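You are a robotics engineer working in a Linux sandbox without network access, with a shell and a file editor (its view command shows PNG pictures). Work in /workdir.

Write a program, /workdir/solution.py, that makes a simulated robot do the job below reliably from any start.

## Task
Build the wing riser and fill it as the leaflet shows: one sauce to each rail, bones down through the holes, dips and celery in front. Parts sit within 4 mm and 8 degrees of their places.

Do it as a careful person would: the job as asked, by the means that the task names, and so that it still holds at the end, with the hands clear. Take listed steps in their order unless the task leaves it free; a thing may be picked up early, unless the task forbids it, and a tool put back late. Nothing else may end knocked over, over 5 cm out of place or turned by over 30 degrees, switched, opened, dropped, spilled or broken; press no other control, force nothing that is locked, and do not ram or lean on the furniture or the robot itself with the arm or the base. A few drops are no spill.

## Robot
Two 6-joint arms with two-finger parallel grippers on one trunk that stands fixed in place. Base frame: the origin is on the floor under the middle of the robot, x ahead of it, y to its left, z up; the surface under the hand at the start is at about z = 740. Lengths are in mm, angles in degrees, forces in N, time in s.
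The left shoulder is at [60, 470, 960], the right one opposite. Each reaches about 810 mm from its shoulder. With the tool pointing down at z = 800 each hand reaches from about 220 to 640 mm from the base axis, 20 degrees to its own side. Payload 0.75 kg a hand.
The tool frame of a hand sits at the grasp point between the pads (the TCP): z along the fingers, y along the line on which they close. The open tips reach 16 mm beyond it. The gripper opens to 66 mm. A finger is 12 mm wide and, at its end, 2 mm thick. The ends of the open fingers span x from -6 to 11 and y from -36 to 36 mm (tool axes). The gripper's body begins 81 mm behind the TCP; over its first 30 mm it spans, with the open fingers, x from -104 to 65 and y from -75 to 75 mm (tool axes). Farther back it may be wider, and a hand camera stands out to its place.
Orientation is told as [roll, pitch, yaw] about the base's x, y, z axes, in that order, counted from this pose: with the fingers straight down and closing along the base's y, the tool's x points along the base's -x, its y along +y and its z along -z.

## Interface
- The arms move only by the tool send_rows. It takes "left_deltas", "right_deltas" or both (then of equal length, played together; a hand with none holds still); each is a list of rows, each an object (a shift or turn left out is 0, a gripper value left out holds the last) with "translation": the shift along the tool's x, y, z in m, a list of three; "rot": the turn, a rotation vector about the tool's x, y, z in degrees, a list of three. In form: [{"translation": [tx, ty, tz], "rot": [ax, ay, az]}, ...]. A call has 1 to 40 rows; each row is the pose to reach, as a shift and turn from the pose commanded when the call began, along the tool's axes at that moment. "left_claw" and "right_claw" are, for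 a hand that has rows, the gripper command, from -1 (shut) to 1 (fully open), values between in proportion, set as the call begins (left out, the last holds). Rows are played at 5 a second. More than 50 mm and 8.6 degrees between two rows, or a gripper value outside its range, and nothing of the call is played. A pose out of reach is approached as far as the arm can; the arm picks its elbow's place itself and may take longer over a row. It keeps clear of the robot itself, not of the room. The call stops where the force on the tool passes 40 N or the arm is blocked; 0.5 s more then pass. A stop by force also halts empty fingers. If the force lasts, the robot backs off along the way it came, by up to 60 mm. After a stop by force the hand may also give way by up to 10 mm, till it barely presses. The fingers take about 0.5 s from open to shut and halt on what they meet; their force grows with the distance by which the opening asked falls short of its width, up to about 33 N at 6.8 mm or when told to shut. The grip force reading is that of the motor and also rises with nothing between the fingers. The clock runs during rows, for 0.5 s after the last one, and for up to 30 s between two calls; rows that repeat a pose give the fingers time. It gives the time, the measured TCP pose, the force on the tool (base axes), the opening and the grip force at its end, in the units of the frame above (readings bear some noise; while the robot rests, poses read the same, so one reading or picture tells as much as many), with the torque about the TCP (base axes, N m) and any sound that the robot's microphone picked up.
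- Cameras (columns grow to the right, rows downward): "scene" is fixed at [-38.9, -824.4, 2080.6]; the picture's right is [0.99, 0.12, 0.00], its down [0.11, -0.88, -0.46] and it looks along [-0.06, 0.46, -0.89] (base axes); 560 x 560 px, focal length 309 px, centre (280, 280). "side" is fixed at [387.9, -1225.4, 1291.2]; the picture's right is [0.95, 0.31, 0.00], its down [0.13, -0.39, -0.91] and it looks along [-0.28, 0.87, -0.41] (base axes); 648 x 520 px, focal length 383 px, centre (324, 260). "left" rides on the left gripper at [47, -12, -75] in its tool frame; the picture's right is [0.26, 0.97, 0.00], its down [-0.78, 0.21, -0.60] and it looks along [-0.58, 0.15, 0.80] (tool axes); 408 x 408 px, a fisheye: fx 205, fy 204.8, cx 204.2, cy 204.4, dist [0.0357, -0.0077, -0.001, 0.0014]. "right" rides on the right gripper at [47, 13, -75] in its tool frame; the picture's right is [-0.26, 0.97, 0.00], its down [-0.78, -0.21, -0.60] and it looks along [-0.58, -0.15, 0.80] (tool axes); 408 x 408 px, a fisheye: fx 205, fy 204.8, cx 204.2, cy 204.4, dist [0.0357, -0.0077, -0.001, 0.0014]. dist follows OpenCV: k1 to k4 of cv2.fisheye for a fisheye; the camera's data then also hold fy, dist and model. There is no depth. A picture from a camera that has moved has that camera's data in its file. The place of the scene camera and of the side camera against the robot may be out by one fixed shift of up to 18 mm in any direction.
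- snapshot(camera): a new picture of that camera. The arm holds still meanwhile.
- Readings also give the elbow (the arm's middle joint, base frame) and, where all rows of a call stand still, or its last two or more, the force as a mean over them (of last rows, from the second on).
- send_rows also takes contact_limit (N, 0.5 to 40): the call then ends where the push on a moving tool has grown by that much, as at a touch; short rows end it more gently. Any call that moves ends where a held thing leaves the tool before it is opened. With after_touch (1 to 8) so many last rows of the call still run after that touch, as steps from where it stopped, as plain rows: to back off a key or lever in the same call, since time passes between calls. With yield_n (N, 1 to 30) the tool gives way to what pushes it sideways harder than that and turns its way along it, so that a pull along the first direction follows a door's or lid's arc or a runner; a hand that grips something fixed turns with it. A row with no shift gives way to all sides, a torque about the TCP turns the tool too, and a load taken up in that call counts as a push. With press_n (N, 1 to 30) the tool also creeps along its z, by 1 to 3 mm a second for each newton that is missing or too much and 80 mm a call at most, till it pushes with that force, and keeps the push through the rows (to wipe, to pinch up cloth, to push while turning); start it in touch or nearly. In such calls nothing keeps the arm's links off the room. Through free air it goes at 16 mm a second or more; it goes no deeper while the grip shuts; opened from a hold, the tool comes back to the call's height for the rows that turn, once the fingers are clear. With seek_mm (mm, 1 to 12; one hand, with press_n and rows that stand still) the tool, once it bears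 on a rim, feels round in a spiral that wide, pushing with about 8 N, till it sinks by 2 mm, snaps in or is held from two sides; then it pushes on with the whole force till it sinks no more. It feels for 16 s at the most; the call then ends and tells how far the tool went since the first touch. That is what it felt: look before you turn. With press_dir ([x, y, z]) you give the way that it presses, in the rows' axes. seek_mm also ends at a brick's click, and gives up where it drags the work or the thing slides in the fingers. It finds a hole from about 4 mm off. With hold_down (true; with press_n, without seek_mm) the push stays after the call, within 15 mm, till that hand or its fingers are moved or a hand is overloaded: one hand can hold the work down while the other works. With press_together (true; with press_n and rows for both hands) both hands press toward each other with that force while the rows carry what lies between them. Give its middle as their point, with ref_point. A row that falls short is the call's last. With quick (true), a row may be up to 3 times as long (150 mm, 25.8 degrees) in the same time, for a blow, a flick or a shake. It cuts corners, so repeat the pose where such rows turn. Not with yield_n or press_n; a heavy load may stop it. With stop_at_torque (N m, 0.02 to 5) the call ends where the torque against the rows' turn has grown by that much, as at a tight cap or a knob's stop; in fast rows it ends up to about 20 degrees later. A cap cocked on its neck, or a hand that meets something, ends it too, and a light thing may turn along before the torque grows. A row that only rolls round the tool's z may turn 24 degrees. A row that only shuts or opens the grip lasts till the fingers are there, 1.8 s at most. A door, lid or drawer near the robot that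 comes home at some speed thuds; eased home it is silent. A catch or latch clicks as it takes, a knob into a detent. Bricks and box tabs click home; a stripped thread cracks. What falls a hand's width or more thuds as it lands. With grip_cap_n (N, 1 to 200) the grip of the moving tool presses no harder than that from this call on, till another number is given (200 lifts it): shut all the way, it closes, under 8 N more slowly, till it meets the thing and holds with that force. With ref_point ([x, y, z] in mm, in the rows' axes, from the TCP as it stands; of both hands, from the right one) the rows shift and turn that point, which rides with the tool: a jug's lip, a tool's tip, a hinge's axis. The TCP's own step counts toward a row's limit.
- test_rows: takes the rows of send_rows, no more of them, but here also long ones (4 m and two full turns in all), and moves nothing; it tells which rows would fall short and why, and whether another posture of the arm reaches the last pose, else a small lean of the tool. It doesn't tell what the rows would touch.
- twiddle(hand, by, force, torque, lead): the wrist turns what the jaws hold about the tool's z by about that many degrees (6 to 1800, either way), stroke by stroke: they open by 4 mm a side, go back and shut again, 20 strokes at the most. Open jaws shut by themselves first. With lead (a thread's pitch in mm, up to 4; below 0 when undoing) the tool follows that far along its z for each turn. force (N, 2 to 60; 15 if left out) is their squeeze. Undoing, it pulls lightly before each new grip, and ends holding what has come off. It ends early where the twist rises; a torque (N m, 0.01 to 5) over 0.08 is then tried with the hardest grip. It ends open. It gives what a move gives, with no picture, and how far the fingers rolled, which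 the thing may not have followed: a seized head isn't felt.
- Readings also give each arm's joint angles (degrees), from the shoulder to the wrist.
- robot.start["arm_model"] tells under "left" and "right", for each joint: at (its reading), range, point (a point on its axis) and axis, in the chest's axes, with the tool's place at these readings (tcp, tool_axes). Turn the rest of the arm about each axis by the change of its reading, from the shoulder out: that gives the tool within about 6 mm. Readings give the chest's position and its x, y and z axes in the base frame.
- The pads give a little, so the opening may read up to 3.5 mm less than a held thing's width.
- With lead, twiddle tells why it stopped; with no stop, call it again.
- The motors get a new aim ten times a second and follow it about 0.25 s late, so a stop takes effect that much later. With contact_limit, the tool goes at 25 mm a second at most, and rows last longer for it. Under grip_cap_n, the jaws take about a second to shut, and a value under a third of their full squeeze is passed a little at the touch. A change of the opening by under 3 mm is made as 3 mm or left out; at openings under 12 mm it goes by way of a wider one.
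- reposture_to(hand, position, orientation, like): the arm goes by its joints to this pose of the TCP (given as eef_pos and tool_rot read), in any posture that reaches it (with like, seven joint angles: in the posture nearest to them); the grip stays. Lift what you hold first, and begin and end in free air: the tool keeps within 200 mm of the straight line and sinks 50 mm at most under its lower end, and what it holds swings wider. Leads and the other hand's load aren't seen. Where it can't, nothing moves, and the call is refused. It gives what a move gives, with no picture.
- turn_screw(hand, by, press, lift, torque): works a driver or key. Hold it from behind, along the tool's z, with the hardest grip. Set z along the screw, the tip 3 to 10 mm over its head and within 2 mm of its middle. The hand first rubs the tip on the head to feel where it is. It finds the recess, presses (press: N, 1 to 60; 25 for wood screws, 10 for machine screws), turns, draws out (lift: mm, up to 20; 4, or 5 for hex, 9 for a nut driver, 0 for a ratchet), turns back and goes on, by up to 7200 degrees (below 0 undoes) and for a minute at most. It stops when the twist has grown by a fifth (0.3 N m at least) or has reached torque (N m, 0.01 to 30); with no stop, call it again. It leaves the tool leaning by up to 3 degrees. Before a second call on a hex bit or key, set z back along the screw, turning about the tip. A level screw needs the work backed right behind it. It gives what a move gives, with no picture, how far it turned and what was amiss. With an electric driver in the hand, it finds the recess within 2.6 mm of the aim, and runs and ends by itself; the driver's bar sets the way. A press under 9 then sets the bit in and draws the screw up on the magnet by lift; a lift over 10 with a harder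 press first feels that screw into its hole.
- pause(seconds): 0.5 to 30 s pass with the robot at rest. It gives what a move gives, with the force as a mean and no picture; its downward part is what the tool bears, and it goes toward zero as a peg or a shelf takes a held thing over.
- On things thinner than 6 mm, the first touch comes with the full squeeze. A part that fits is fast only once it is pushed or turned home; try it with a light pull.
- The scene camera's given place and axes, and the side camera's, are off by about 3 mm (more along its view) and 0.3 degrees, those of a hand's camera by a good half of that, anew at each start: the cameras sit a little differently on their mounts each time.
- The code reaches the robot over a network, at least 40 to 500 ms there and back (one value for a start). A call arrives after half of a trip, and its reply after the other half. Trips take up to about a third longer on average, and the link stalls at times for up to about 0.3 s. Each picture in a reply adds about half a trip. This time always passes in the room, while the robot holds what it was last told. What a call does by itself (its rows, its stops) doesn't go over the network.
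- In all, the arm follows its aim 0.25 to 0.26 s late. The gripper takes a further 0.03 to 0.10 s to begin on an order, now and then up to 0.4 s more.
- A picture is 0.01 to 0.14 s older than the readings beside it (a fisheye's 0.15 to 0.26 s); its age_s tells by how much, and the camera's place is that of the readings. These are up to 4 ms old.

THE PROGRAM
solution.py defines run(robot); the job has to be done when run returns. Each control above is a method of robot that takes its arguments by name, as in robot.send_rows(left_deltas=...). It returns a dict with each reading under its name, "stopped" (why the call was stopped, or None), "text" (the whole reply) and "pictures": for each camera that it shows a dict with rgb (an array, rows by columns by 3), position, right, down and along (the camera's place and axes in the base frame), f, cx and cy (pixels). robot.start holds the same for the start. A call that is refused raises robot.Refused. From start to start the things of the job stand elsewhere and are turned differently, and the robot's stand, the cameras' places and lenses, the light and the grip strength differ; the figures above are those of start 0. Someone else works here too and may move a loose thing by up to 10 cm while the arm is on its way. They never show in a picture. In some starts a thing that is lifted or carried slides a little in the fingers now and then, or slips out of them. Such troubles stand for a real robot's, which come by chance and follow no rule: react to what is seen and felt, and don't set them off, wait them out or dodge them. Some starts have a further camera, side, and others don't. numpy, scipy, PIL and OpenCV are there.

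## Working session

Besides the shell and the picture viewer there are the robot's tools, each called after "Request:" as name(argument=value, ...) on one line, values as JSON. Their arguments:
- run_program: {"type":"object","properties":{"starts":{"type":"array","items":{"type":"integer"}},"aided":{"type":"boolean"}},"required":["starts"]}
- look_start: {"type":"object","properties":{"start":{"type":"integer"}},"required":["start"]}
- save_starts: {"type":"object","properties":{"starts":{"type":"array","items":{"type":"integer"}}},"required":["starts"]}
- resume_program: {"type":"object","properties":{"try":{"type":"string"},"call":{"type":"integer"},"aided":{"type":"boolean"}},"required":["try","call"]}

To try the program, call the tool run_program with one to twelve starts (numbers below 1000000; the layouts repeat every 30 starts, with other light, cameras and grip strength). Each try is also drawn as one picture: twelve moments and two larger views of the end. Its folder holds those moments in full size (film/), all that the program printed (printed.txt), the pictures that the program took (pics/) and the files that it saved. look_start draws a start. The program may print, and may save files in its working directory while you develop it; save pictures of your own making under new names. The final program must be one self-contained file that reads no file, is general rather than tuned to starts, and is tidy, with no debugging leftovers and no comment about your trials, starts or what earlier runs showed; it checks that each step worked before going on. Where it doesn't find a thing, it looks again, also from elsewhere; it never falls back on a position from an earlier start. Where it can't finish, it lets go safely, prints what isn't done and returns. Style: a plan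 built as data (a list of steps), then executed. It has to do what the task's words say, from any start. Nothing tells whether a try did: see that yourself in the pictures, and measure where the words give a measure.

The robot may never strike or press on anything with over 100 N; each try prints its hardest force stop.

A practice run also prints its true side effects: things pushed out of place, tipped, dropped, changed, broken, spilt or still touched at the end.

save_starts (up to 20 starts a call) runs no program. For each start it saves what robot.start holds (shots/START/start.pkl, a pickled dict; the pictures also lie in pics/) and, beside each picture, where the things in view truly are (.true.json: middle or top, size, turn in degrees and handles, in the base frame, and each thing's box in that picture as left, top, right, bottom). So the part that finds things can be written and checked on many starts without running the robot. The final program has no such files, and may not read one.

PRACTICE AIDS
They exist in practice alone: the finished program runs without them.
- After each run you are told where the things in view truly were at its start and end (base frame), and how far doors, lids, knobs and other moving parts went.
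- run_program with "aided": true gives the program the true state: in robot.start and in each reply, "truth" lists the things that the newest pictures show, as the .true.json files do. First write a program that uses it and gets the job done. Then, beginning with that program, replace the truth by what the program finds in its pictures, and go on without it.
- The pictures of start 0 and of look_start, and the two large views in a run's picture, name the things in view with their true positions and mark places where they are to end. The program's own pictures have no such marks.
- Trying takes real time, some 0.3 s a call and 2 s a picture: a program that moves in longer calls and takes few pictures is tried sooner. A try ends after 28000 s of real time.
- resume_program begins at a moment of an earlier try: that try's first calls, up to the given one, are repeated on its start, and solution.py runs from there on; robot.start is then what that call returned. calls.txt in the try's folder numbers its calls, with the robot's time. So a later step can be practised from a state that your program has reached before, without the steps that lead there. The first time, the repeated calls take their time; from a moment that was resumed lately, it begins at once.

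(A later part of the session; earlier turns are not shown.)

```bash
cd /workdir; cat src/e_kinds.py src/f_planner.py src/g_rig.py
```

```text
# ---------------------------------------------------------------- how each kind of part is handled

Grip = namedtuple("Grip", "pose width cost")


def grips(point, closing, width, leans, cost=0.0, down=-Z, depth=6.0, lean_cost=0.3):
    """Grips that close along one line and lean about it; the point lies `depth` beyond the TCP."""
    for lean, flip in itertools.product(leans, (1, -1)):
        along = rot(unit(closing) * lean) @ down
        yield Grip(frame(along, flip * np.asarray(closing), np.asarray(point) - depth * along), width,
                   cost + lean_cost * (lean / 60) ** 2)


def pan_grips():
    for y in (-30, -15, 0, 15, 30):
        yield from grips((-62.5, y, 8), X, 3, range(-60, 61, 10), cost=(y / 40) ** 2, depth=11)


def side_grips():
    spots = [(x, STEP_TOPS[int((x + 69) // STEP_RUN)] - 20) for x in (-54, -36, -10, 10, 36, 54)]
    for x, z in spots + [(-50, 25), (50, 30), (50, 55)]:
        yield from grips((x, 0, z), Y, 9, range(-180, 180, 12), cost=((x - 8) / 90) ** 2, lean_cost=0.05)


def rail_grips():
    for y, slant in itertools.product(range(-75, 76, 25), (0, 16, -16, 26, -26)):
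        closing = rot(Y * slant) @ X
        yield from grips((0, y, 5), closing, 36 + abs(slant) / 15, range(-70, 71, 10), down=rot(Y * slant) @ -Z,
                         cost=(y / 80) ** 2 + (slant != 0) * (1.5 + (abs(slant) - 16) / 10), depth=8)


def lollipop_grips():
    yield from grips((0, 0, 0), Y, 2 * MEAT_RADIUS, range(30, 131, 6), lean_cost=0)
    yield from grips((0, 0, -37), Y, 9, range(60, 151, 10), cost=0.2, depth=10, lean_cost=0)


def cup_grips():
    yield from grips((0, 0, 24), Y, 2 * CUP_RADIUS, range(0, 71, 7), lean_cost=0.6, depth=4)


def celery_grips():
    for x in (-22, -11, 0, 11, 22):
        yield from grips((x, 0, 7), Y, 18, range(-96, 97, 12), cost=(x / 35) ** 2, depth=12)


# turns: how many turns about z leave it the same; squeeze: grip force; gap: room beside it for each open finger;
# lift: how far it rises to come free; entry: how far over its place it is lined up; drop: how far over it it is let go.
Kind = namedtuple("Kind", "shape grips turns squeeze gap lift entry play drop watch", defaults=[None])
KINDS = {
    "pan": Kind(pan_shape, list(pan_grips()), 2, 40, 9, 30, 10, 1.0, 0),
    "side": Kind(side_shape, list(side_grips()), 1, 40, 8, 25, GROOVE_DEPTH + 4, 0.6, 0,
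                 [(x, y, 14) for x in (-72, -30, 30, 72) for y in (-8, 8)]),
    "rail": Kind(rail_shape, list(rail_grips()), 2, 40, 5, 25, PEG_HEIGHT + 4, 0.9, 0,
                 [(x, y, 12) for x in (-8, 8) for y in (-98, -50, 50, 98)]),
    "lollipop": Kind(lollipop_shape, list(lollipop_grips()), 36, 5, 6, 35, BONE_END - MEAT_SEAT + 5, 1.2, 0),
    "cup": Kind(cup_shape, list(cup_grips()), 36, 10, 6, 25, POCKET_DEPTH + 5, 1.0, 0),
    "celery": Kind(celery_shape, list(celery_grips()), 2, 6, 5, 25, POCKET_DEPTH + 6, 1.3, POCKET_DEPTH),
}


def symmetries(kind):
    count = KINDS[kind].turns
    return np.array([pose(turn=Z * 360 * k / count) for k in range(count)])


def opening_for(kind, width):
    return min(OPEN, width + 2 * KINDS[kind].gap)


# ---------------------------------------------------------------- reach and clearance

BACK_OFF = 45.0
REST = np.array([0, -5, 95, 0, 70, 0.0])
MEETING_PLACES = np.array([(x, y, z) for x in (380, 440) for y in (0, -70, 70) for z in (930, 1000)], float)


def pressure(value, easy, limit):
    """0 up to the easy value, rising to 1 at the limit, infinite beyond it."""
    share = (value - easy) / (limit - easy)
    return np.where(share <= 1, np.maximum(share, 0) ** 2, np.inf)


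def strain(world, hand, tools):
    """How hard the arm finds these tool poses."""
    true = solve(hand, inverse(world.stand(hand)) @ tools)
    q = true - world.errors[hand][OFFSET]
    return (pressure(q[..., 1], 60, 68.5) + pressure(np.minimum(q, true)[..., 2], 45, 25) + pressure(q[..., 2], 140, 160)
            + pressure(np.minimum(q, true)[..., 4], 28, 10) + pressure(q[..., 4], 105, 120)
            + pressure(np.abs(q[..., 3]), 120, 165) + pressure(np.abs(q[..., 5]), 140, 165))


class Scene:
    """What a hand has to keep clear of: bodies, the counter with its trays, and the leaflet behind them."""

    def __init__(self, bodies, back=np.inf, floor=TRAY):
        self.bodies = [(shape, inverse(where), apply(where, shape.middle)) for shape, where in bodies]
        self.back, self.floor = back, floor

    def clearance(self, points, enough=20.0):
        least = min(enough, points[:, 2].min() - self.floor, (self.back + 0.2 * (points[:, 2] - TABLE) - points[:, 0]).min())
        low, high = points.min(0), points.max(0)
        for shape, back, middle in self.bodies:
            if np.linalg.norm(middle - np.clip(middle, low, high)) < shape.radius + least:
                local = apply(back, points)
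                room = max(least, 0)
                near = local[((local > shape.low - room) & (local < shape.high + room)).all(1)]
                if len(near):
                    least = min(least, shape.distance(near).min())
        return least

    def crowding(self, tools, opening):
        """The cost of having the hand at all of these poses; its body needs more room than its fingers."""
        points = hand_points(opening)
        body = points[:, 2] < -35
        fingers = self.clearance(np.vstack([apply(tool, points[~body]) for tool in tools]), 5)
        if fingers < 0.5:
            return np.inf
        rest = self.clearance(np.vstack([apply(tool, points[body]) for tool in tools]), 14)
        return float(pressure(fingers, 5, 0.5) + 2 * pressure(rest, 14, 4))


def backed(tool, by=BACK_OFF):
    return tool @ pose(-Z * by)


class Site:
    """The ways for a hand to hold a part at one pose, and to rise from there with it.

    Reach is judged for all ways at once, clearance only for those that come into question.
    """

    def __init__(self, world, hand, thing, where, rise, scene, choice=None):
        self.hand, self.kind, self.rise = hand, thing.kind, rise
        self.grips = choice or KINDS[thing.kind].grips
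        self.turns = symmetries(thing.kind)
        self.tools = where @ self.turns[:, None] @ np.array([grip.pose for grip in self.grips])
        self.costs = np.maximum.reduce([strain(world, hand, tools) for tools in
                                        (self.tools, pose(Z * rise) @ self.tools, backed(self.tools))])
        self.checked = np.zeros(self.costs.shape, bool)
        self.scene, self.own = scene, Scene([(thing.shape, where)])

    def settle(self, g):
        """Check the most promising way for grip g; tells whether it had been checked already."""
        turn = self.costs[:, g].argmin()
        if self.checked[turn, g]:
            return True
        self.checked[turn, g] = True
        tool, width = self.tools[turn, g], self.grips[g].width
        opening = opening_for(self.kind, width)
        poses = [tool, backed(tool, BACK_OFF / 2), backed(tool)]
        if self.own.clearance(np.vstack([apply(t, hand_points(opening)) for t in poses]), 5) < 0.5:
            self.costs[turn, g] = np.inf
        else:
            self.costs[turn, g] += self.scene.crowding(poses + [shifted(tool, Z * self.rise)], opening)
            self.costs[turn, g] += pressure(self.scene.clearance(apply(tool, hand_points(width)), 3), 3, 0.5)
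        return False

    def turn(self, g):
        """The turn of the part, of those that leave it the same, that suits grip g best."""
        return self.turns[self.costs[:, g].argmin()]

    def grip(self, g):
        return self.grips[g]._replace(pose=self.turn(g) @ self.grips[g].pose)

    def totals(self):
        return self.costs.min(0) + [grip.cost / 2 for grip in self.grips]


def choose_grip(*sites):
    """The cost and the index of the best grip that serves all these sites."""
    while True:
        totals = sum(site.totals() for site in sites)
        g = totals.argmin()
        if np.isinf(totals[g]) or all(site.settle(g) for site in sites):
            return totals[g], g


# ---------------------------------------------------------------- passing a part from hand to hand

def meeting(world, thing, tools, scene):
    """The cost and the part's pose at which both hands, given in the part's frame, meet most easily."""
    left, right = tools["left"], tools["right"]
    across, middle = unit(right[:3, 2] - left[:3, 2]), (left[:3, 3] + right[:3, 3]) / 2
    if thing.kind == "cup":
        turns = [rot(Z * (90 - bearing(across) + yaw)) for yaw in range(-45, 46, 15)]
    else:
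        level = frame(across, [0.3, 0.5, 0.8])[:3, [0, 2, 1]].T * [[1], [1], [-1]]
        turns = [rot(Z * yaw) @ rot(Y * pitch) @ level for yaw in (0, -20, 20) for pitch in range(0, 360, 15)]
    poses = np.array([pose(place - turn @ middle, turn) for place in MEETING_PLACES for turn in turns])
    costs = sum(np.maximum(strain(world, hand, poses @ tool), strain(world, hand, poses @ backed(tool)))
                + 0.2 * (poses @ tool)[:, 2, 2] for hand, tool in tools.items()) + (poses[:, 2, 3] - TABLE) / 1000
    for k in np.argsort(costs)[:12]:
        points = [apply(poses[k] @ t, hand_points(OPEN)) for tool in tools.values() for t in (tool, backed(tool))]
        if np.isfinite(costs[k]) and scene.clearance(np.vstack(points + [apply(poses[k], thing.shape.cloud)]), 25) >= 25:
            return costs[k], poses[k]
    return np.inf, None


def mutual_crowding(kind, first, first_width, second, second_width):
    """The cost of two hands coming to and leaving their grips on the same part."""
    first_open, second_open = opening_for(kind, first_width), opening_for(kind, second_width)
    between = inverse(first) @ second
    points = np.vstack([apply(backed(between, by), hand_points(second_open)) for by in (0, 15, 30)]
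                       + [apply(pose(Z * by) @ between, hand_points(second_open)) for by in (15, 30)])
    return float(pressure(hand_shape(round(first_open)).distance(points).min(), 14, 5))


def choose_handover(world, thing, source, target, scene):
    """The cost, a grip for each site, the taker's tool in the part's frame, and where the part changes hands."""
    turns = symmetries(thing.kind)[::3 if KINDS[thing.kind].turns > 2 else 1]
    giving, taking = (np.array([grip.pose for grip in site.grips]) for site in (source, target))
    taking = turns[:, None] @ taking
    facing = np.einsum("gi,khi->gkh", giving[:, :3, 2], taking[..., :3, 2])
    apart = np.linalg.norm(giving[:, None, None, :3, 3] - taking[..., :3, 3], axis=-1)
    pairs = 0.5 * pressure(facing, -0.7, 0.2) + pressure(apart, 55 * (thing.kind != "cup") + 1e-6, -1) * 2
    checked = {}
    for _ in range(600):
        own = [site.totals() + [grip.cost / 2 for grip in site.grips] for site in (source, target)]
        totals = own[0][:, None, None] + own[1] + pairs
        g, k, h = np.unravel_index(totals.argmin(), totals.shape)
        if np.isinf(totals[g, k, h]):
            break
        if not (source.settle(g) and target.settle(h)):
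            continue
        if (g, k, h) in checked:
            return totals[g, k, h], g, h, taking[k, h], checked[g, k, h]
        cost, where = mutual_crowding(thing.kind, giving[g], source.grips[g].width, taking[k, h], target.grips[h].width), None
        if np.isfinite(cost):
            extra, where = meeting(world, thing, {source.hand: giving[g], target.hand: taking[k, h]}, scene)
            cost += max(extra, 0)
        pairs[g, k, h] += cost
        checked[g, k, h] = where
    return np.inf, None, None, None, None


# ---------------------------------------------------------------- routes

def route_clearance(world, hand, route, scene):
    """By how much a route through these joint readings lacks the clearance that it should have."""
    load, points = world.held(hand), hand_points(world.widths[hand])
    if load:
        points = np.vstack([points, apply(load.local, load.shape.cloud)])
    line = [route[0]]
    for q in route[1:]:
        line += list(np.linspace(line[-1], q, int(np.abs(q - line[-1]) @ LEVERS / 30) + 2)[1:])
    tools = [world.tool(hand, q) for q in line]

    def room(k):
        return scene.clearance(np.vstack([apply(tools[k], points), apply(world.forearm(hand, line[k]), FOREARM_SHAPE.cloud)]), 20)

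    wanted = np.minimum.reduce([np.full(len(line), 20.0)] + [
        room(k) - 2 + 0.12 * np.array([np.linalg.norm(tool[:3, 3] - tools[k][:3, 3]) for tool in tools]) for k in (0, -1)])
    lack = 0.0
    for k in range(1, len(line) - 1):
        lack = max(lack, wanted[k] - room(k))
        if lack > 12:
            break
    return lack


def joint_routes(start, goal):
    up = np.array([0, -1.0, 0, 0, 0, 0])
    yield [start, goal]
    for a, b in [(4, 4), (0, 8), (8, 0), (8, 8), (14, 14), (4, 22), (22, 4), (22, 22), (32, 32)]:
        yield [start, start + a * up, goal + b * up, goal]
    for a in (0, 8, 20):
        yield [start, start + a * up, np.r_[goal[:3], start[3:]] + a * up, goal + a * up, goal]
        yield [start, start + a * up, np.r_[start[:3], goal[3:]] + a * up, goal + a * up, goal]
        yield [start, start + a * up, *[np.r_[q[0], REST[1:3], q[3:]] for q in (start, goal)], goal + a * up, goal]
    for aside in np.random.default_rng(0).standard_normal((60, 2, 6)) * [12, 10, 12, 8, 8, 8] + [-6, -14, 6, 0, 0, 0]:
        yield [start, *np.clip([start, goal] + aside, COMMAND_LOW + 5, COMMAND_HIGH - 5), goal]


def level_routes(world, hand, start, goal):
    """Routes along which the tool turns about the vertical alone, as far as its two ends do."""
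    ends = [backed(world.tool(hand, q), HAND) for q in (start, goal)]
    for rise, inward in itertools.product((15, 40, 70, 110, 150), (0, 70, 140)):
        stations = [ends[0], *[shifted(end, Z * rise) for end in ends], ends[1]]
        stations.insert(2, shifted(blend(stations[1], stations[2], 0.5), -X * inward))
        wrists = [blend(a, b, share) for a, b in zip(stations, stations[1:]) for share in (0.25, 0.5, 0.75, 1)]
        route = np.array([start] + [world.readings_for(hand, backed(wrist, -HAND)) for wrist in wrists])
        if np.all((route > COMMAND_LOW) & (route < COMMAND_HIGH)) and np.abs(np.diff(route, axis=0)).max() < 45:
            yield list(route)


def clear_routes(world, hand, goal, scene):
    """Routes to these joint readings that are clear, and then those that are nearly so."""
    load, start, nearly = world.held(hand), world.joints[hand], []
    for route in level_routes(world, hand, start, goal) if load and load.kind == "cup" else joint_routes(start, goal):
        lack = route_clearance(world, hand, route, scene)
        if lack <= 0:
            yield route[1:]
        elif lack < 8:
            nearly.append((lack, route[1:]))
    yield from (route for _, route in sorted(nearly, key=lambda entry: entry[0]))


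# ---------------------------------------------------------------- driving the arms

COMMAND_LOW = np.array([-174, -100, 15, -174, 4, -174.0])
COMMAND_HIGH = np.array([174, 69.5, 170, 174, 125, 174.0])
SERVO_SAG = np.array([1.2, 0.5, 0.55, 0.4])
SERVO_FRICTION = np.array([0.22, 0.75, 0.45, 0.2, 0.15, 0.3])
LEVERS = np.array([12, 12, 8, 3.5, 3.5, 1])


class Trouble(Exception):
    """A step has not worked out."""


def read_tool(reply, hand):
    turn = Rotation.from_euler("xyz", reply[hand + "_tool_rot"], degrees=True).as_matrix()
    return pose(reply[hand + "_eef_pos"], turn @ FINGERS_DOWN)


def read_camera(data):
    u, _, v = np.linalg.svd(np.c_[data["right"], data["down"], data["along"]])
    return pose(data["position"], u @ v)


def subdivide(hand, start, goals, pace):
    """Joint angles from the start through the goals, so that the tool goes `pace` mm a row at most."""
    rows = [start]
    for goal in goals:
        for count in itertools.count(1):
            line = np.linspace(rows[-1], goal, count + 1)
            tools = [forward(hand, q)[0] for q in line]
            steps = np.array([twist_of(inverse(a) @ b) for a, b in zip(tools, tools[1:])])
            if (np.linalg.norm(steps[:, :3], axis=1).max() < 7.5 and np.linalg.norm(steps[:, 3:], axis=1).max() < pace
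                    and np.abs(line[1] - line[0]).max() < 9):
                break
        rows += list(line[1:])
    return rows[1:]


class Rig:
    """Sends joint paths to the robot, making up for sag and friction, and feeds its readings to the filter."""

    def __init__(self, robot):
        self.robot, self.reply = robot, robot.start
        pictures = robot.start["pictures"]
        self.world = World({hand: inverse(read_tool(self.reply, hand)) @ read_camera(pictures[hand]) for hand in SIDE},
                           {hand: solve(hand, read_tool(self.reply, hand)) for hand in SIDE})
        self.greys = {hand: grey_point(pictures[hand]["rgb"]) for hand in SIDE}
        self.command, self.way = {}, {hand: np.zeros(6) for hand in SIDE}
        self.bias = {hand: np.zeros((2, 6)) for hand in SIDE}
        for hand in SIDE:
            self.anchor(hand)

    def note(self, reply):
        self.reply = reply
        for hand in SIDE:
            q = solve(hand, read_tool(reply, hand))
            if np.isnan(q).any() or np.abs(q - np.delete(reply[hand + "_joint angles"], 2)).max() > 3:
                q = np.delete(reply[hand + "_joint angles"], 2)
            if np.abs(q - self.world.joints[hand]).max() > 0:
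                self.world.moved(hand, q)
            self.world.widths[hand] = reply[hand + "_gripper_width"]

    def lag(self, hand, q, way):
        """How far the joints come to rest from their command after turning this way."""
        learnt = np.where(way > 0, self.bias[hand][1], self.bias[hand][0])
        return World.bending(hand, q) @ SERVO_SAG - way * SERVO_FRICTION + learnt

    def anchor(self, hand):
        """Give the arm a command that is known, and that leaves it where it is."""
        q = self.world.joints[hand]
        self.way[hand] = np.zeros(6)
        self.command[hand] = np.clip(q - self.lag(hand, q, self.way[hand]), COMMAND_LOW, COMMAND_HIGH)
        tool = forward(hand, self.command[hand])[0]
        turn = Rotation.from_matrix(tool[:3, :3] @ FINGERS_DOWN).as_euler("xyz", degrees=True)
        try:
            self.note(self.robot.reposture_to(hand=hand, position=tool[:3, 3].tolist(), orientation=turn.tolist(),
                                              like=np.insert(self.command[hand], 2, 0).tolist()))
        except self.robot.Refused:
            pass

    def deltas(self, hand, commands):
        back = inverse(forward(hand, self.command[hand])[0])
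        twists = [twist_of(back @ forward(hand, q)[0]) for q in commands]
        return {hand + "_deltas": [{"translation": (t[3:] / 1000).tolist(), "rot": t[:3].tolist()} for t in twists]}

    def can_follow(self, hand, goals):
        rows = subdivide(hand, self.command[hand], np.clip(goals, COMMAND_LOW, COMMAND_HIGH), 42)
        return "short" not in self.robot.test_rows(**self.deltas(hand, rows[::-(len(rows) // 40 + 1)][::-1]))["text"]

    def send(self, hand, commands, **options):
        for first in range(0, len(commands), 40):
            rows = commands[first:first + 40]
            self.note(self.robot.send_rows(**self.deltas(hand, rows), **options))
            self.command[hand] = rows[-1]
            why = self.reply["stopped"] or "short" in self.reply["text"] and "it fell short"
            if why:
                self.anchor(hand)
                raise Trouble(f"the {hand} arm was stopped: {why}")

    def follow(self, hand, goals, pace=40.0, free=True):
        """Go through these joint readings; moves through free air also teach the lag."""
        start = last = self.world.joints[hand]
        way, lag, commands = self.way[hand], start - self.command[hand], []
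        for goal in goals:
            turning = np.abs(goal - last) * LEVERS > 0.25
            new_way = np.where(turning, np.sign(goal - last), way)
            usual = self.lag(hand, goal, new_way)
            onward = (new_way == way) & (np.abs(goal - last) < 1)
            lag = np.where(turning, np.where(onward, (lag + usual) / 2, usual), lag)
            if np.abs(new_way - way).max() > 0 and np.abs(goal - last) @ LEVERS > 25:
                commands.append(last + (goal - last) * 0.02 - self.lag(hand, last, new_way))
            commands.append(goal - lag)
            way, last = new_way, goal
        rows = subdivide(hand, self.command[hand], np.clip(commands, COMMAND_LOW, COMMAND_HIGH), pace)
        self.send(hand, rows + rows[-1:])
        self.way[hand], q = way, self.world.joints[hand]
        if free:
            miss = (q - self.command[hand] - self.lag(hand, q, way)) * (np.abs(last - start) > 0.15)
            self.bias[hand][(way > 0).astype(int), np.arange(6)] += 0.25 * np.clip(miss, -1, 1)

    def set_fingers(self, hand, opening, squeeze=200):
        claw = float(np.clip(2 * opening / OPEN - 1, -1, 1))
        self.send(hand, [self.command[hand]] * 2, **{hand + "_claw": claw}, grip_cap_n=squeeze)
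        for _ in range(4):
            before = self.world.widths[hand]
            if abs(before - opening) < 1.5 and opening > 0:
                break
            self.send(hand, [self.command[hand]] * 2)
            if abs(self.world.widths[hand] - before) < 0.4:
                break

    def picture(self, hand):
        data = self.robot.snapshot(camera=hand)["pictures"][hand]
        return Picture(data, self.greys[hand], self.world.mount(hand), self.world.widths[hand])
```

```bash
cd /workdir; cat src/h_cell.py src/i_worker.py src/j_finder.py
```

```text
# ---------------------------------------------------------------- moving and looking

class Cell(Rig):
    """Moves the hands clear of everything, and looks at things."""

    def __init__(self, robot):
        super().__init__(robot)
        self.back, self.floor = 660.0, TABLE + 125

    def scene(self, hand, without=()):
        return Scene(self.world.bodies(hand, [self.world.held(hand), *without]) + self.world.fixtures, self.back, self.floor)

    def things_scene(self, without=()):
        return Scene([(t.shape, self.world.where(t)) for t in self.world.things if t not in without] + self.world.fixtures,
                     self.back)

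    def readings_for(self, hand, tool):
        q = self.world.readings_for(hand, tool)
        if np.isnan(q).any():
            raise Trouble(f"the {hand} hand can't reach {np.round(tool[:3, 3])}")
        return q

    def try_travel(self, hand, goal):
        """Go to a tool pose or to joint readings, if there is a clear route that the robot can take."""
        goal = self.readings_for(hand, goal) if goal.ndim == 2 else goal
        for route in itertools.islice(clear_routes(self.world, hand, goal, self.scene(hand)), 12):
            if self.can_follow(hand, route):
                self.follow(hand, route, pace=28 if self.world.held(hand) else 42)
                return True
        return False

    def travel(self, hand, goal):
        """Go there; an empty hand that is in the way makes room."""
        other = OTHER[hand]
        if not (self.try_travel(hand, goal)
                or not self.world.held(other) and self.try_travel(other, REST) and self.try_travel(hand, goal)):
            raise Trouble(f"no clear way for the {hand} hand")

    def rest(self, hand):
        if np.abs(self.world.joints[hand] - REST).max() > 6:
            self.travel(hand, REST)

    def glide(self, hand, *tools, pace=16.0, free=True):
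        """Go in straight lines through these tool poses."""
        line = [self.world.tool(hand)]
        for tool in tools:
            start, count = line[-1], int(np.linalg.norm(tool[:3, 3] - line[-1][:3, 3]) / 16) + 1
            line += [blend(start, tool, (k + 1) / count) for k in range(count)]
        self.follow(hand, [self.readings_for(hand, tool) for tool in line[1:]], pace, free)

    def settle(self, hand, tool, within, tries=4, up_and_down=2.0):
        """Correct the hand till it is near enough to the pose."""
        for _ in range(tries):
            now = self.world.tool(hand)
            off = now[:3, 3] - tool[:3, 3]
            if np.hypot(*off[:2]) < within and abs(off[2]) < up_and_down and np.abs(twist_of(inverse(tool) @ now)[:3]).max() < 0.4 + within / 2:
                return
            self.glide(hand, tool, pace=24)

    def look(self, hand, *wanted):
        """Take a picture and match what is near the camera; gives those of the wanted things that fit."""
        world, picture = self.world, self.picture(hand)
        back = inverse(world.camera(hand))
        ranges = {thing: apply(back @ world.where(thing), thing.shape.middle) for thing in world.things}
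        near = [thing for thing, at in ranges.items() if thing not in wanted and at[2] > 0
                and np.linalg.norm(at) < 200 + 1.5 * thing.shape.radius]
        near.sort(key=lambda thing: np.linalg.norm(ranges[thing]) / thing.shape.radius)
        seen = [thing for thing in near[:1] + list(wanted) + near[1:6] if world.observe(hand, picture, thing)[1]]
        return [thing for thing in wanted if thing in seen]

    def viewpoints(self, hand, points, distance, liking):
        """Tool poses from which the hand's camera sees the points, the best first; `liking` rates lines of sight."""
        world, target, to_tool = self.world, np.mean(points, 0), inverse(self.world.mount(hand))
        aim = inverse(frame(apply(to_tool, [12, 0, 120]), Y)) @ to_tool
        ways = np.array([-(heading(azimuth) * np.sin(slope * RAD) + Z * np.cos(slope * RAD))
                         for azimuth in range(0, 360, 20) for slope in (12, 28, 42, 55, 66)])
        eyes = np.array([frame(way, np.cross(Z, way), target - far * distance * way) for way in ways for far in (1, 1.3)])
        bodies = world.bodies(hand)
        shaded = np.array([hidden(points, eye[:3, 3], bodies).mean() for eye in eyes])
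        poses = eyes[:, None] @ np.array([pose(turn=Z * roll) @ aim for roll in range(0, 360, 30)])
        costs = strain(world, hand, poses) + np.nan_to_num(np.abs(solve(hand, poses) - world.joints[hand]).max(-1)) / 150
        costs += (4 * shaded - liking(eyes[:, :3, 2]) + np.arange(len(eyes)) % 2 * 0.7)[:, None]
        scene, outline = self.scene(hand), hand_points(world.widths[hand])
        for k in np.argsort(costs.ravel())[:300]:
            tool = poses.reshape(-1, 4, 4)[k]
            if np.isfinite(costs.flat[k]) and scene.clearance(apply(tool, outline), 40) >= 40:
                yield tool

    def go_and_see(self, hand, points, distance, liking):
        """Bring the hand's camera to where it sees the points; tells whether there is such a place."""
        tools = itertools.islice(self.viewpoints(hand, np.atleast_2d(points), distance, liking), 6)
        return any(self.try_travel(hand, tool) for tool in tools)


# ---------------------------------------------------------------- taking and putting down

GRIPPED = (0.7, 2.5, 0.7, 1.5, 0.4, 1.5)
CARRIED = (0.2, 1.0, 0.2, 0.5, 0.1, 0.5)
NUDGED = (0.02, 0.02, 0.25, 0.8, 0.8, 0.02)
LET_GO = (1.5, 1.5, 1.0, 1.0, 1.0, 1.0)


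class Lost(Trouble):
    """A part is not where it was thought to be."""


def in_tool_axes(local, sigmas):
    change = adjoint(inverse(local))
    return change @ spread_of(*sigmas) @ change.T


def miss(thing, where, seat):
    """How far a part is from its seat: sideways, upward, and in degrees."""
    off = where[:3, 3] - seat[:3, 3]
    if KINDS[thing.kind].turns > 2:
        return np.hypot(*off[:2]), off[2], angle(where[:3, 2], seat[:3, 2])
    turns = [np.linalg.norm(rotvec((inverse(seat @ turn) @ where)[:3, :3])) for turn in symmetries(thing.kind)]
    return np.hypot(*off[:2]), off[2], min(turns)


class Worker(Cell):
    """Takes parts, passes them from hand to hand and puts them down, looking as it goes."""

    def sight(self, hand, thing, *beside):
        if thing not in self.look(hand, thing, *beside):
            raise Lost(f"the {thing} is not where it was")

    def take(self, hand, thing, grip):
        """Close the hand on a part that lies somewhere or that the other hand holds."""
        world = self.world

        def tool(by):
            return backed(world.where(thing) @ grip.pose, by)

        self.set_fingers(hand, opening_for(thing.kind, grip.width))
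        self.travel(hand, tool(BACK_OFF))
        self.sight(hand, thing)
        self.settle(hand, tool(BACK_OFF), 3.5, up_and_down=5)
        self.glide(hand, tool(20))
        self.look(hand, thing)
        self.glide(hand, tool(0))
        self.look(hand, thing)
        self.settle(hand, tool(0), 1.6, tries=3, up_and_down=1.8)
        self.set_fingers(hand, 0, KINDS[thing.kind].squeeze)
        if not -5 < world.widths[hand] - grip.width < 3.5:
            self.let_go(hand, thing.kind, grip.width)
            raise Lost(f"the {hand} hand missed the {thing}")
        local = inverse(world.tool(hand)) @ world.where(thing)
        pads = local @ grip.pose
        local = shifted(turned(local, np.cross(pads[:3, 1], Y) / RAD, pads[:3, 3]), -Y * pads[1, 3])
        world.put(thing, hand, local, in_tool_axes(local, GRIPPED))

    def let_go(self, hand, kind, width):
        self.set_fingers(hand, opening_for(kind, width))
        self.glide(hand, backed(self.world.tool(hand)), free=False)

    def check_hold(self, hand, *beside):
        """See how the part sits in the fingers."""
        thing = self.world.held(hand)
        self.world.loosen(thing, in_tool_axes(thing.local, CARRIED))
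        return thing in self.look(hand, thing, *beside)

    def pick_up(self, hand, thing, grip):
        self.take(hand, thing, grip)
        self.glide(hand, shifted(self.world.tool(hand), Z * KINDS[thing.kind].lift), free=False)
        self.check_hold(hand)

    def hand_over(self, giver, thing, grip, meeting_pose):
        world, width = self.world, self.world.widths[giver]
        self.travel(giver, meeting_pose @ inverse(thing.local))
        self.check_hold(giver)
        self.take(OTHER[giver], thing, grip)
        self.let_go(giver, thing.kind, width)
        self.rest(giver)
        self.check_hold(OTHER[giver])

    def put_down(self, hand, thing, seat, carriers):
        """Line the held part up over its seat, lower it, and let go once it is seen to be in."""
        world, kind, width = self.world, KINDS[thing.kind], self.world.widths[hand]

        def tool(height):
            return shifted(seat(), Z * height) @ inverse(thing.local)

        def look():
            self.check_hold(hand, *carriers)
            if watched:
                self.look(OTHER[hand], thing, *carriers)

        self.travel(hand, tool(kind.entry + 14))
        own = unit(seat()[:3, 3] - world.camera(hand)[:3, 3])
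        watched = kind.watch and self.go_and_see(OTHER[hand], apply(seat(), kind.watch), 190, lambda ways: -3 * (ways @ own) ** 2)
        for attempt in range(4):
            look()
            self.glide(hand, tool(kind.entry + 5))
            look()
            self.glide(hand, tool(kind.entry))
            self.settle(hand, tool(kind.entry - 1), kind.play, tries=5)
            self.note_state("over", hand, thing, seat())
            for height in np.linspace(kind.entry, kind.drop - 2, 4)[1:]:
                self.glide(hand, tool(height), pace=8, free=False)
                self.note_state("step", hand, thing, seat())
            world.moved(hand, world.joints[hand], shaken=True)
            world.loosen(self.board, spread_of(*NUDGED))
            look()
            sideways, height, tilt = miss(thing, world.where(thing), seat())
            self.note_state("down", hand, thing, seat())
            if height < kind.drop + 2.2 and sideways < 3 and tilt < 5:
                break
            self.glide(hand, shifted(world.tool(hand), Z * (kind.entry + 12 - height)), free=False)
        else:
            raise Trouble(f"the {thing} doesn't go into its place")
        self.set_fingers(hand, opening_for(thing.kind, width))
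        world.attach(thing, self.board)
        world.loosen(thing, spread_of(*LET_GO))
        self.glide(hand, backed(world.tool(hand)), free=False)
        for eye in [hand] + [OTHER[hand]] * bool(watched):
            self.look(eye, thing, *carriers)
        self.note_state("free", hand, thing, seat())
        self.rest(OTHER[hand])


# ---------------------------------------------------------------- finding the parts

# How each kind lies at the start, and how closely: tilts and turn, then shifts.
LYING = {
    "board": (pose(Z * (TABLE + BOARD_THICKNESS)), (0.03, 0.03, 6, 25, 25, 0.2)),
    "pan": (pose(Z * TRAY), (0.3, 0.3, 2.5, 4, 4, 1)),
    "side": (pose(Z * TRAY), (0.7, 0.7, 3, 5, 5, 1)),
    "rail": (pose(Z * (TRAY + 8)), (0.3, 0.3, 2, 4, 4, 1)),
    "lollipop": (pose(Z * (TRAY + MEAT_RADIUS), Y * 85), (0.1, 2, 6, 4, 4, 1)),
    "cup": (pose(Z * TRAY), (0.2, 0.2, 0.1, 4, 4, 1)),
    "celery": (pose(Z * TRAY), (2, 0.5, 6, 4, 4, 1)),
}
PARTS = ([("pan", None)] + [("rail", None)] * 3 + [("side", None)] * 2 + [("cup", colour) for colour in ("red", "green", "pale")]
         + [("lollipop", colour) for colour in ("yellow", "brown", "red")] * 3 + [("celery", None)] * 2)
AROUND = np.array([0 * X, 11 * X, -11 * X, 11 * Y, -11 * Y])


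@functools.lru_cache(None)
def shape_of(kind, colour=None):
    return board_shape() if kind == "board" else KINDS[kind].shape(*[colour] * bool(colour))


class TopView:
    """A picture's cues, thrown onto the plane of the trays."""
    STEP, HALF = 1.5, 330

    def __init__(self, picture, camera, middle):
        self.eye, self.corner = camera[:3, 3], middle[:2] - self.HALF
        line = np.arange(0, 2 * self.HALF, self.STEP)
        grid = np.dstack([*np.meshgrid(line + self.corner[0], line + self.corner[1]), np.full((len(line),) * 2, TRAY)])
        pixels = picture.project(apply(inverse(camera), grid))
        clear = lookup(picture.clear, pixels) > 0.99
        clear[[0, -1]] = clear[:, [0, -1]] = False
        self.cues = np.where(clear, [cv2.GaussianBlur(lookup(cue, pixels), (0, 0), 0.8) for cue in picture.cues], np.nan)

    def read(self, cue, points, shifts):
        """The cues at these points under each of these level shifts; NaN where the picture doesn't show them."""
        scale = (self.eye[2] - TRAY) / np.maximum(self.eye[2] - points[:, 2], 20) / self.STEP
        cells = [np.clip(((points[:, k] - self.eye[k] + shifts[:, k, None]) * scale + (self.eye[k] - self.corner[k]) / self.STEP
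                          + 0.5).astype(np.int32), 0, self.cues.shape[1] - 1) for k in (1, 0)]
        return self.cues[cue, cells[0], cells[1]]

    def contrast(self, shape, where, shifts, slack):
        """How well the shape's outline parts its colours from the rest, under each of these shifts."""
        index, outward = shape.outline(apply(inverse(where), self.eye))
        scores = []
        for cue in np.unique(shape.cue[index]):
            if CUES[cue] != "any" and (CUES[cue] != "light" or shape.rim.all()):
                own = np.flatnonzero(shape.cue[index] == cue)
                own = own[::len(own) // 36 + 1]
                inner, outer = (self.read(cue, apply(where, shape.points[index[own]] + way * outward[own]), shifts)
                                for way in (-slack, slack))
                step = np.clip(inner - outer, -0.5, 1)
                scores.append(np.nansum(step, 1) / np.maximum(np.isfinite(step).sum(1), 0.75 * len(own)))
        return np.min(scores, 0) if scores else np.zeros(len(shifts))

    def proposals(self, kind, colour, reach, slack=3.0):
        """Poses at which a part may lie, the likeliest first."""
        shape, lying, found = shape_of(kind, colour), LYING[kind][0], []
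        turns = KINDS[kind].turns if kind in ("pan", "rail", "celery", "cup") else 1
        yaws = np.arange(0, 360 / turns, 1.8 * slack / shape.radius / RAD)
        main, heart = np.bincount(shape.cue[shape.cue != CUES.index("any")]).argmax(), apply(lying, shape.heart)
        line = np.arange(-40, 40, 1.3 * slack)
        near = np.dstack(np.meshgrid(line, line)).reshape(-1, 2)
        for tile in itertools.product(np.arange(-reach, reach + 1, 80), repeat=2):
            spot = np.r_[self.corner + self.HALF + tile, 0]
            shifts = near[(self.read(main, spot + heart + AROUND, near) > 0.5).sum(1) >= 2]
            for yaw in yaws if len(shifts) else ():
                where = pose(spot, Z * yaw) @ lying
                scores = self.contrast(shape, where, shifts, slack)
                found += [(scores[k], shifted(where, np.r_[shifts[k], 0])) for k in np.argsort(-scores)[:12] if scores[k] > 0.3]
        kept = []
        for score, where in sorted(found, key=lambda entry: -entry[0]):
            if all(np.linalg.norm(where[:3, 3] - other[:3, 3]) > 7 * slack or angle(where[:3, 0], other[:3, 0]) > 150 and turns == 1
                   for _, other in kept):
                kept.append((score, where))
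        return kept


class Finder(Worker):
    """Finds the board and the parts, and finds again what has gone from its place."""

    def __init__(self, robot):
        super().__init__(robot)
        self.board = self.world.create("board", shape_of("board"))
        self.missing = [self.world.create(kind, shape_of(kind, colour), colour) for kind, colour in PARTS]

    def survey(self, hand, spot, swing, distance=280.0):
        """Take a picture of a spot from above, leaning away from the shoulder and swung round by so much."""
        way = unit(0.55 * heading(bearing(spot - shoulder(hand)) + swing) - Z)
        return self.go_and_see(hand, spot, distance, lambda ways: 6 * ways @ way) and self.picture(hand)

    def suppose(self, thing, where, wider=1.0):
        """Start the thing off at a pose found in a picture."""
        change = adjoint(pose(turn=LYING[thing.kind][0][:3, :3].T))
        self.world.put(thing, None, where, change @ spread_of(*LYING[thing.kind][1]) @ change.T * wider ** 2)

    def spot_board(self, hand, picture, spot):
        """Look for the board's outline, then for the turn at which its grooves and pockets fit."""
        world, fits = self.world, []
        for _, where in TopView(picture, world.camera(hand), spot).proposals("board", None, 160, slack=10)[:1]:
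            for quarter in range(4):
                self.suppose(self.board, where @ pose(turn=Z * 90 * quarter))
                fit = world.compare(hand, picture, self.board)[0]
                fits.append((fit.edges * fit.seen, fit.edges, self.board.local))
        fits.sort(key=lambda fit: -fit[0])
        if fits and fits[0][0] > max(150, 1.25 * fits[1][0]) and fits[0][1] > 0.66:
            self.suppose(self.board, fits[0][2])
            world.things.append(self.board)

    def find_board(self):
        """Find the board, and calibrate each arm by looking at it from several sides."""
        world = self.world
        for hand in SIDE:
            spots, good = itertools.cycle([(520, 20), (500, 130), (500, -100), (430, 20), (620, 20)]), 0
            for swing in (0, -70, 70, -30, 30, 0, -90, 90, -50, 50):
                known = self.board in world.things
                spot = world.where(self.board)[:3, 3] - Y * SIDE[hand] * 30 + 5 * Z if known else np.r_[next(spots), TABLE]
                picture = self.survey(hand, spot, swing, 240 if good else 300)
                if picture and not known:
                    self.spot_board(hand, picture, spot)
                good += bool(picture) and self.board in world.things and world.observe(hand, picture, self.board, edges=0.62)[1]
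                if good == 4:
                    break
            self.rest(hand)
            if good < 2:
                raise Trouble(f"the {hand} camera doesn't find the board")

    def overlaps(self, shape, where):
        cloud = apply(where, shape.cloud)
        return any((other.shape.distance(apply(inverse(self.world.where(other)), cloud)) < 1).mean() > 0.12
                   for other in self.world.things)

    def search(self, hand, picture, spot):
        """Check the known things against a picture, and look in it for the missing ones."""
        world = self.world
        for thing in sorted(world.things, key=lambda thing: -thing.views):
            if np.linalg.norm(world.where(thing)[:3, 3] - world.camera(hand)[:3, 3]) < 420:
                fit, good = world.observe(hand, picture, thing, edges=0.55, inside=0.65)
                thing.views += good
                if not good and fit.seen > 25 and not thing.step and thing is not self.board and thing.views < 3:
                    thing.views -= 1
                    if thing.views <= 0:
                        self.forget(thing)
        view = TopView(picture, world.camera(hand), spot)
        guesses = [(score, kind, where) for kind in {(thing.kind, thing.colour) for thing in self.missing}
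                   for score, where in view.proposals(*kind, 160)[:6]]
        for _, kind, where in sorted(guesses, key=lambda guess: -guess[0]):
            thing = next((thing for thing in self.missing if (thing.kind, thing.colour) == kind), None)
            if thing and not self.overlaps(thing.shape, where):
                self.suppose(thing, where)
                fit = world.compare(hand, picture, thing)[0]
                self.note_guess(thing, _, fit)
                if fit.seen > 24 and fit.edges > 0.7 and fit.inside > 0.75 and fit.misfit < 15:
                    world.things.append(thing)
                    self.missing.remove(thing)
                    thing.views = 1
                    world.observe(hand, picture, thing)

    def forget(self, thing):
        self.world.things.remove(thing)
        self.missing.append(thing)
        thing.parent, thing.step, thing.views = None, None, 0

    def find_parts(self):
        """Look over the counter on both sides of the board till every part has been seen twice."""
        middle = self.world.where(self.board)[1, 3]
        grid = [(430, 250), (600, 250), (600, 400), (430, 400), (500, 320)]
        for swings, spots in [((0, 30, -30, 0, 60), grid), ((-50, -40, 40, 60, -70), grid), ((70, 60, 0, -50, 0), grid),
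                              ((0,) * 5, [(430, 90), (620, 110), (680, 320), (600, 540), (430, 540)])]:
            for hand in SIDE:
                for swing, (x, y) in zip(swings, spots):
                    spot = np.array([x, middle - SIDE[hand] * y, TRAY + 10])
                    picture = self.survey(hand, spot, swing)
                    if picture:
                        self.search(hand, picture, spot)
                self.rest(hand)
                if not self.missing and all(thing.views > 1 for thing in self.world.things[1:]):
                    return
```

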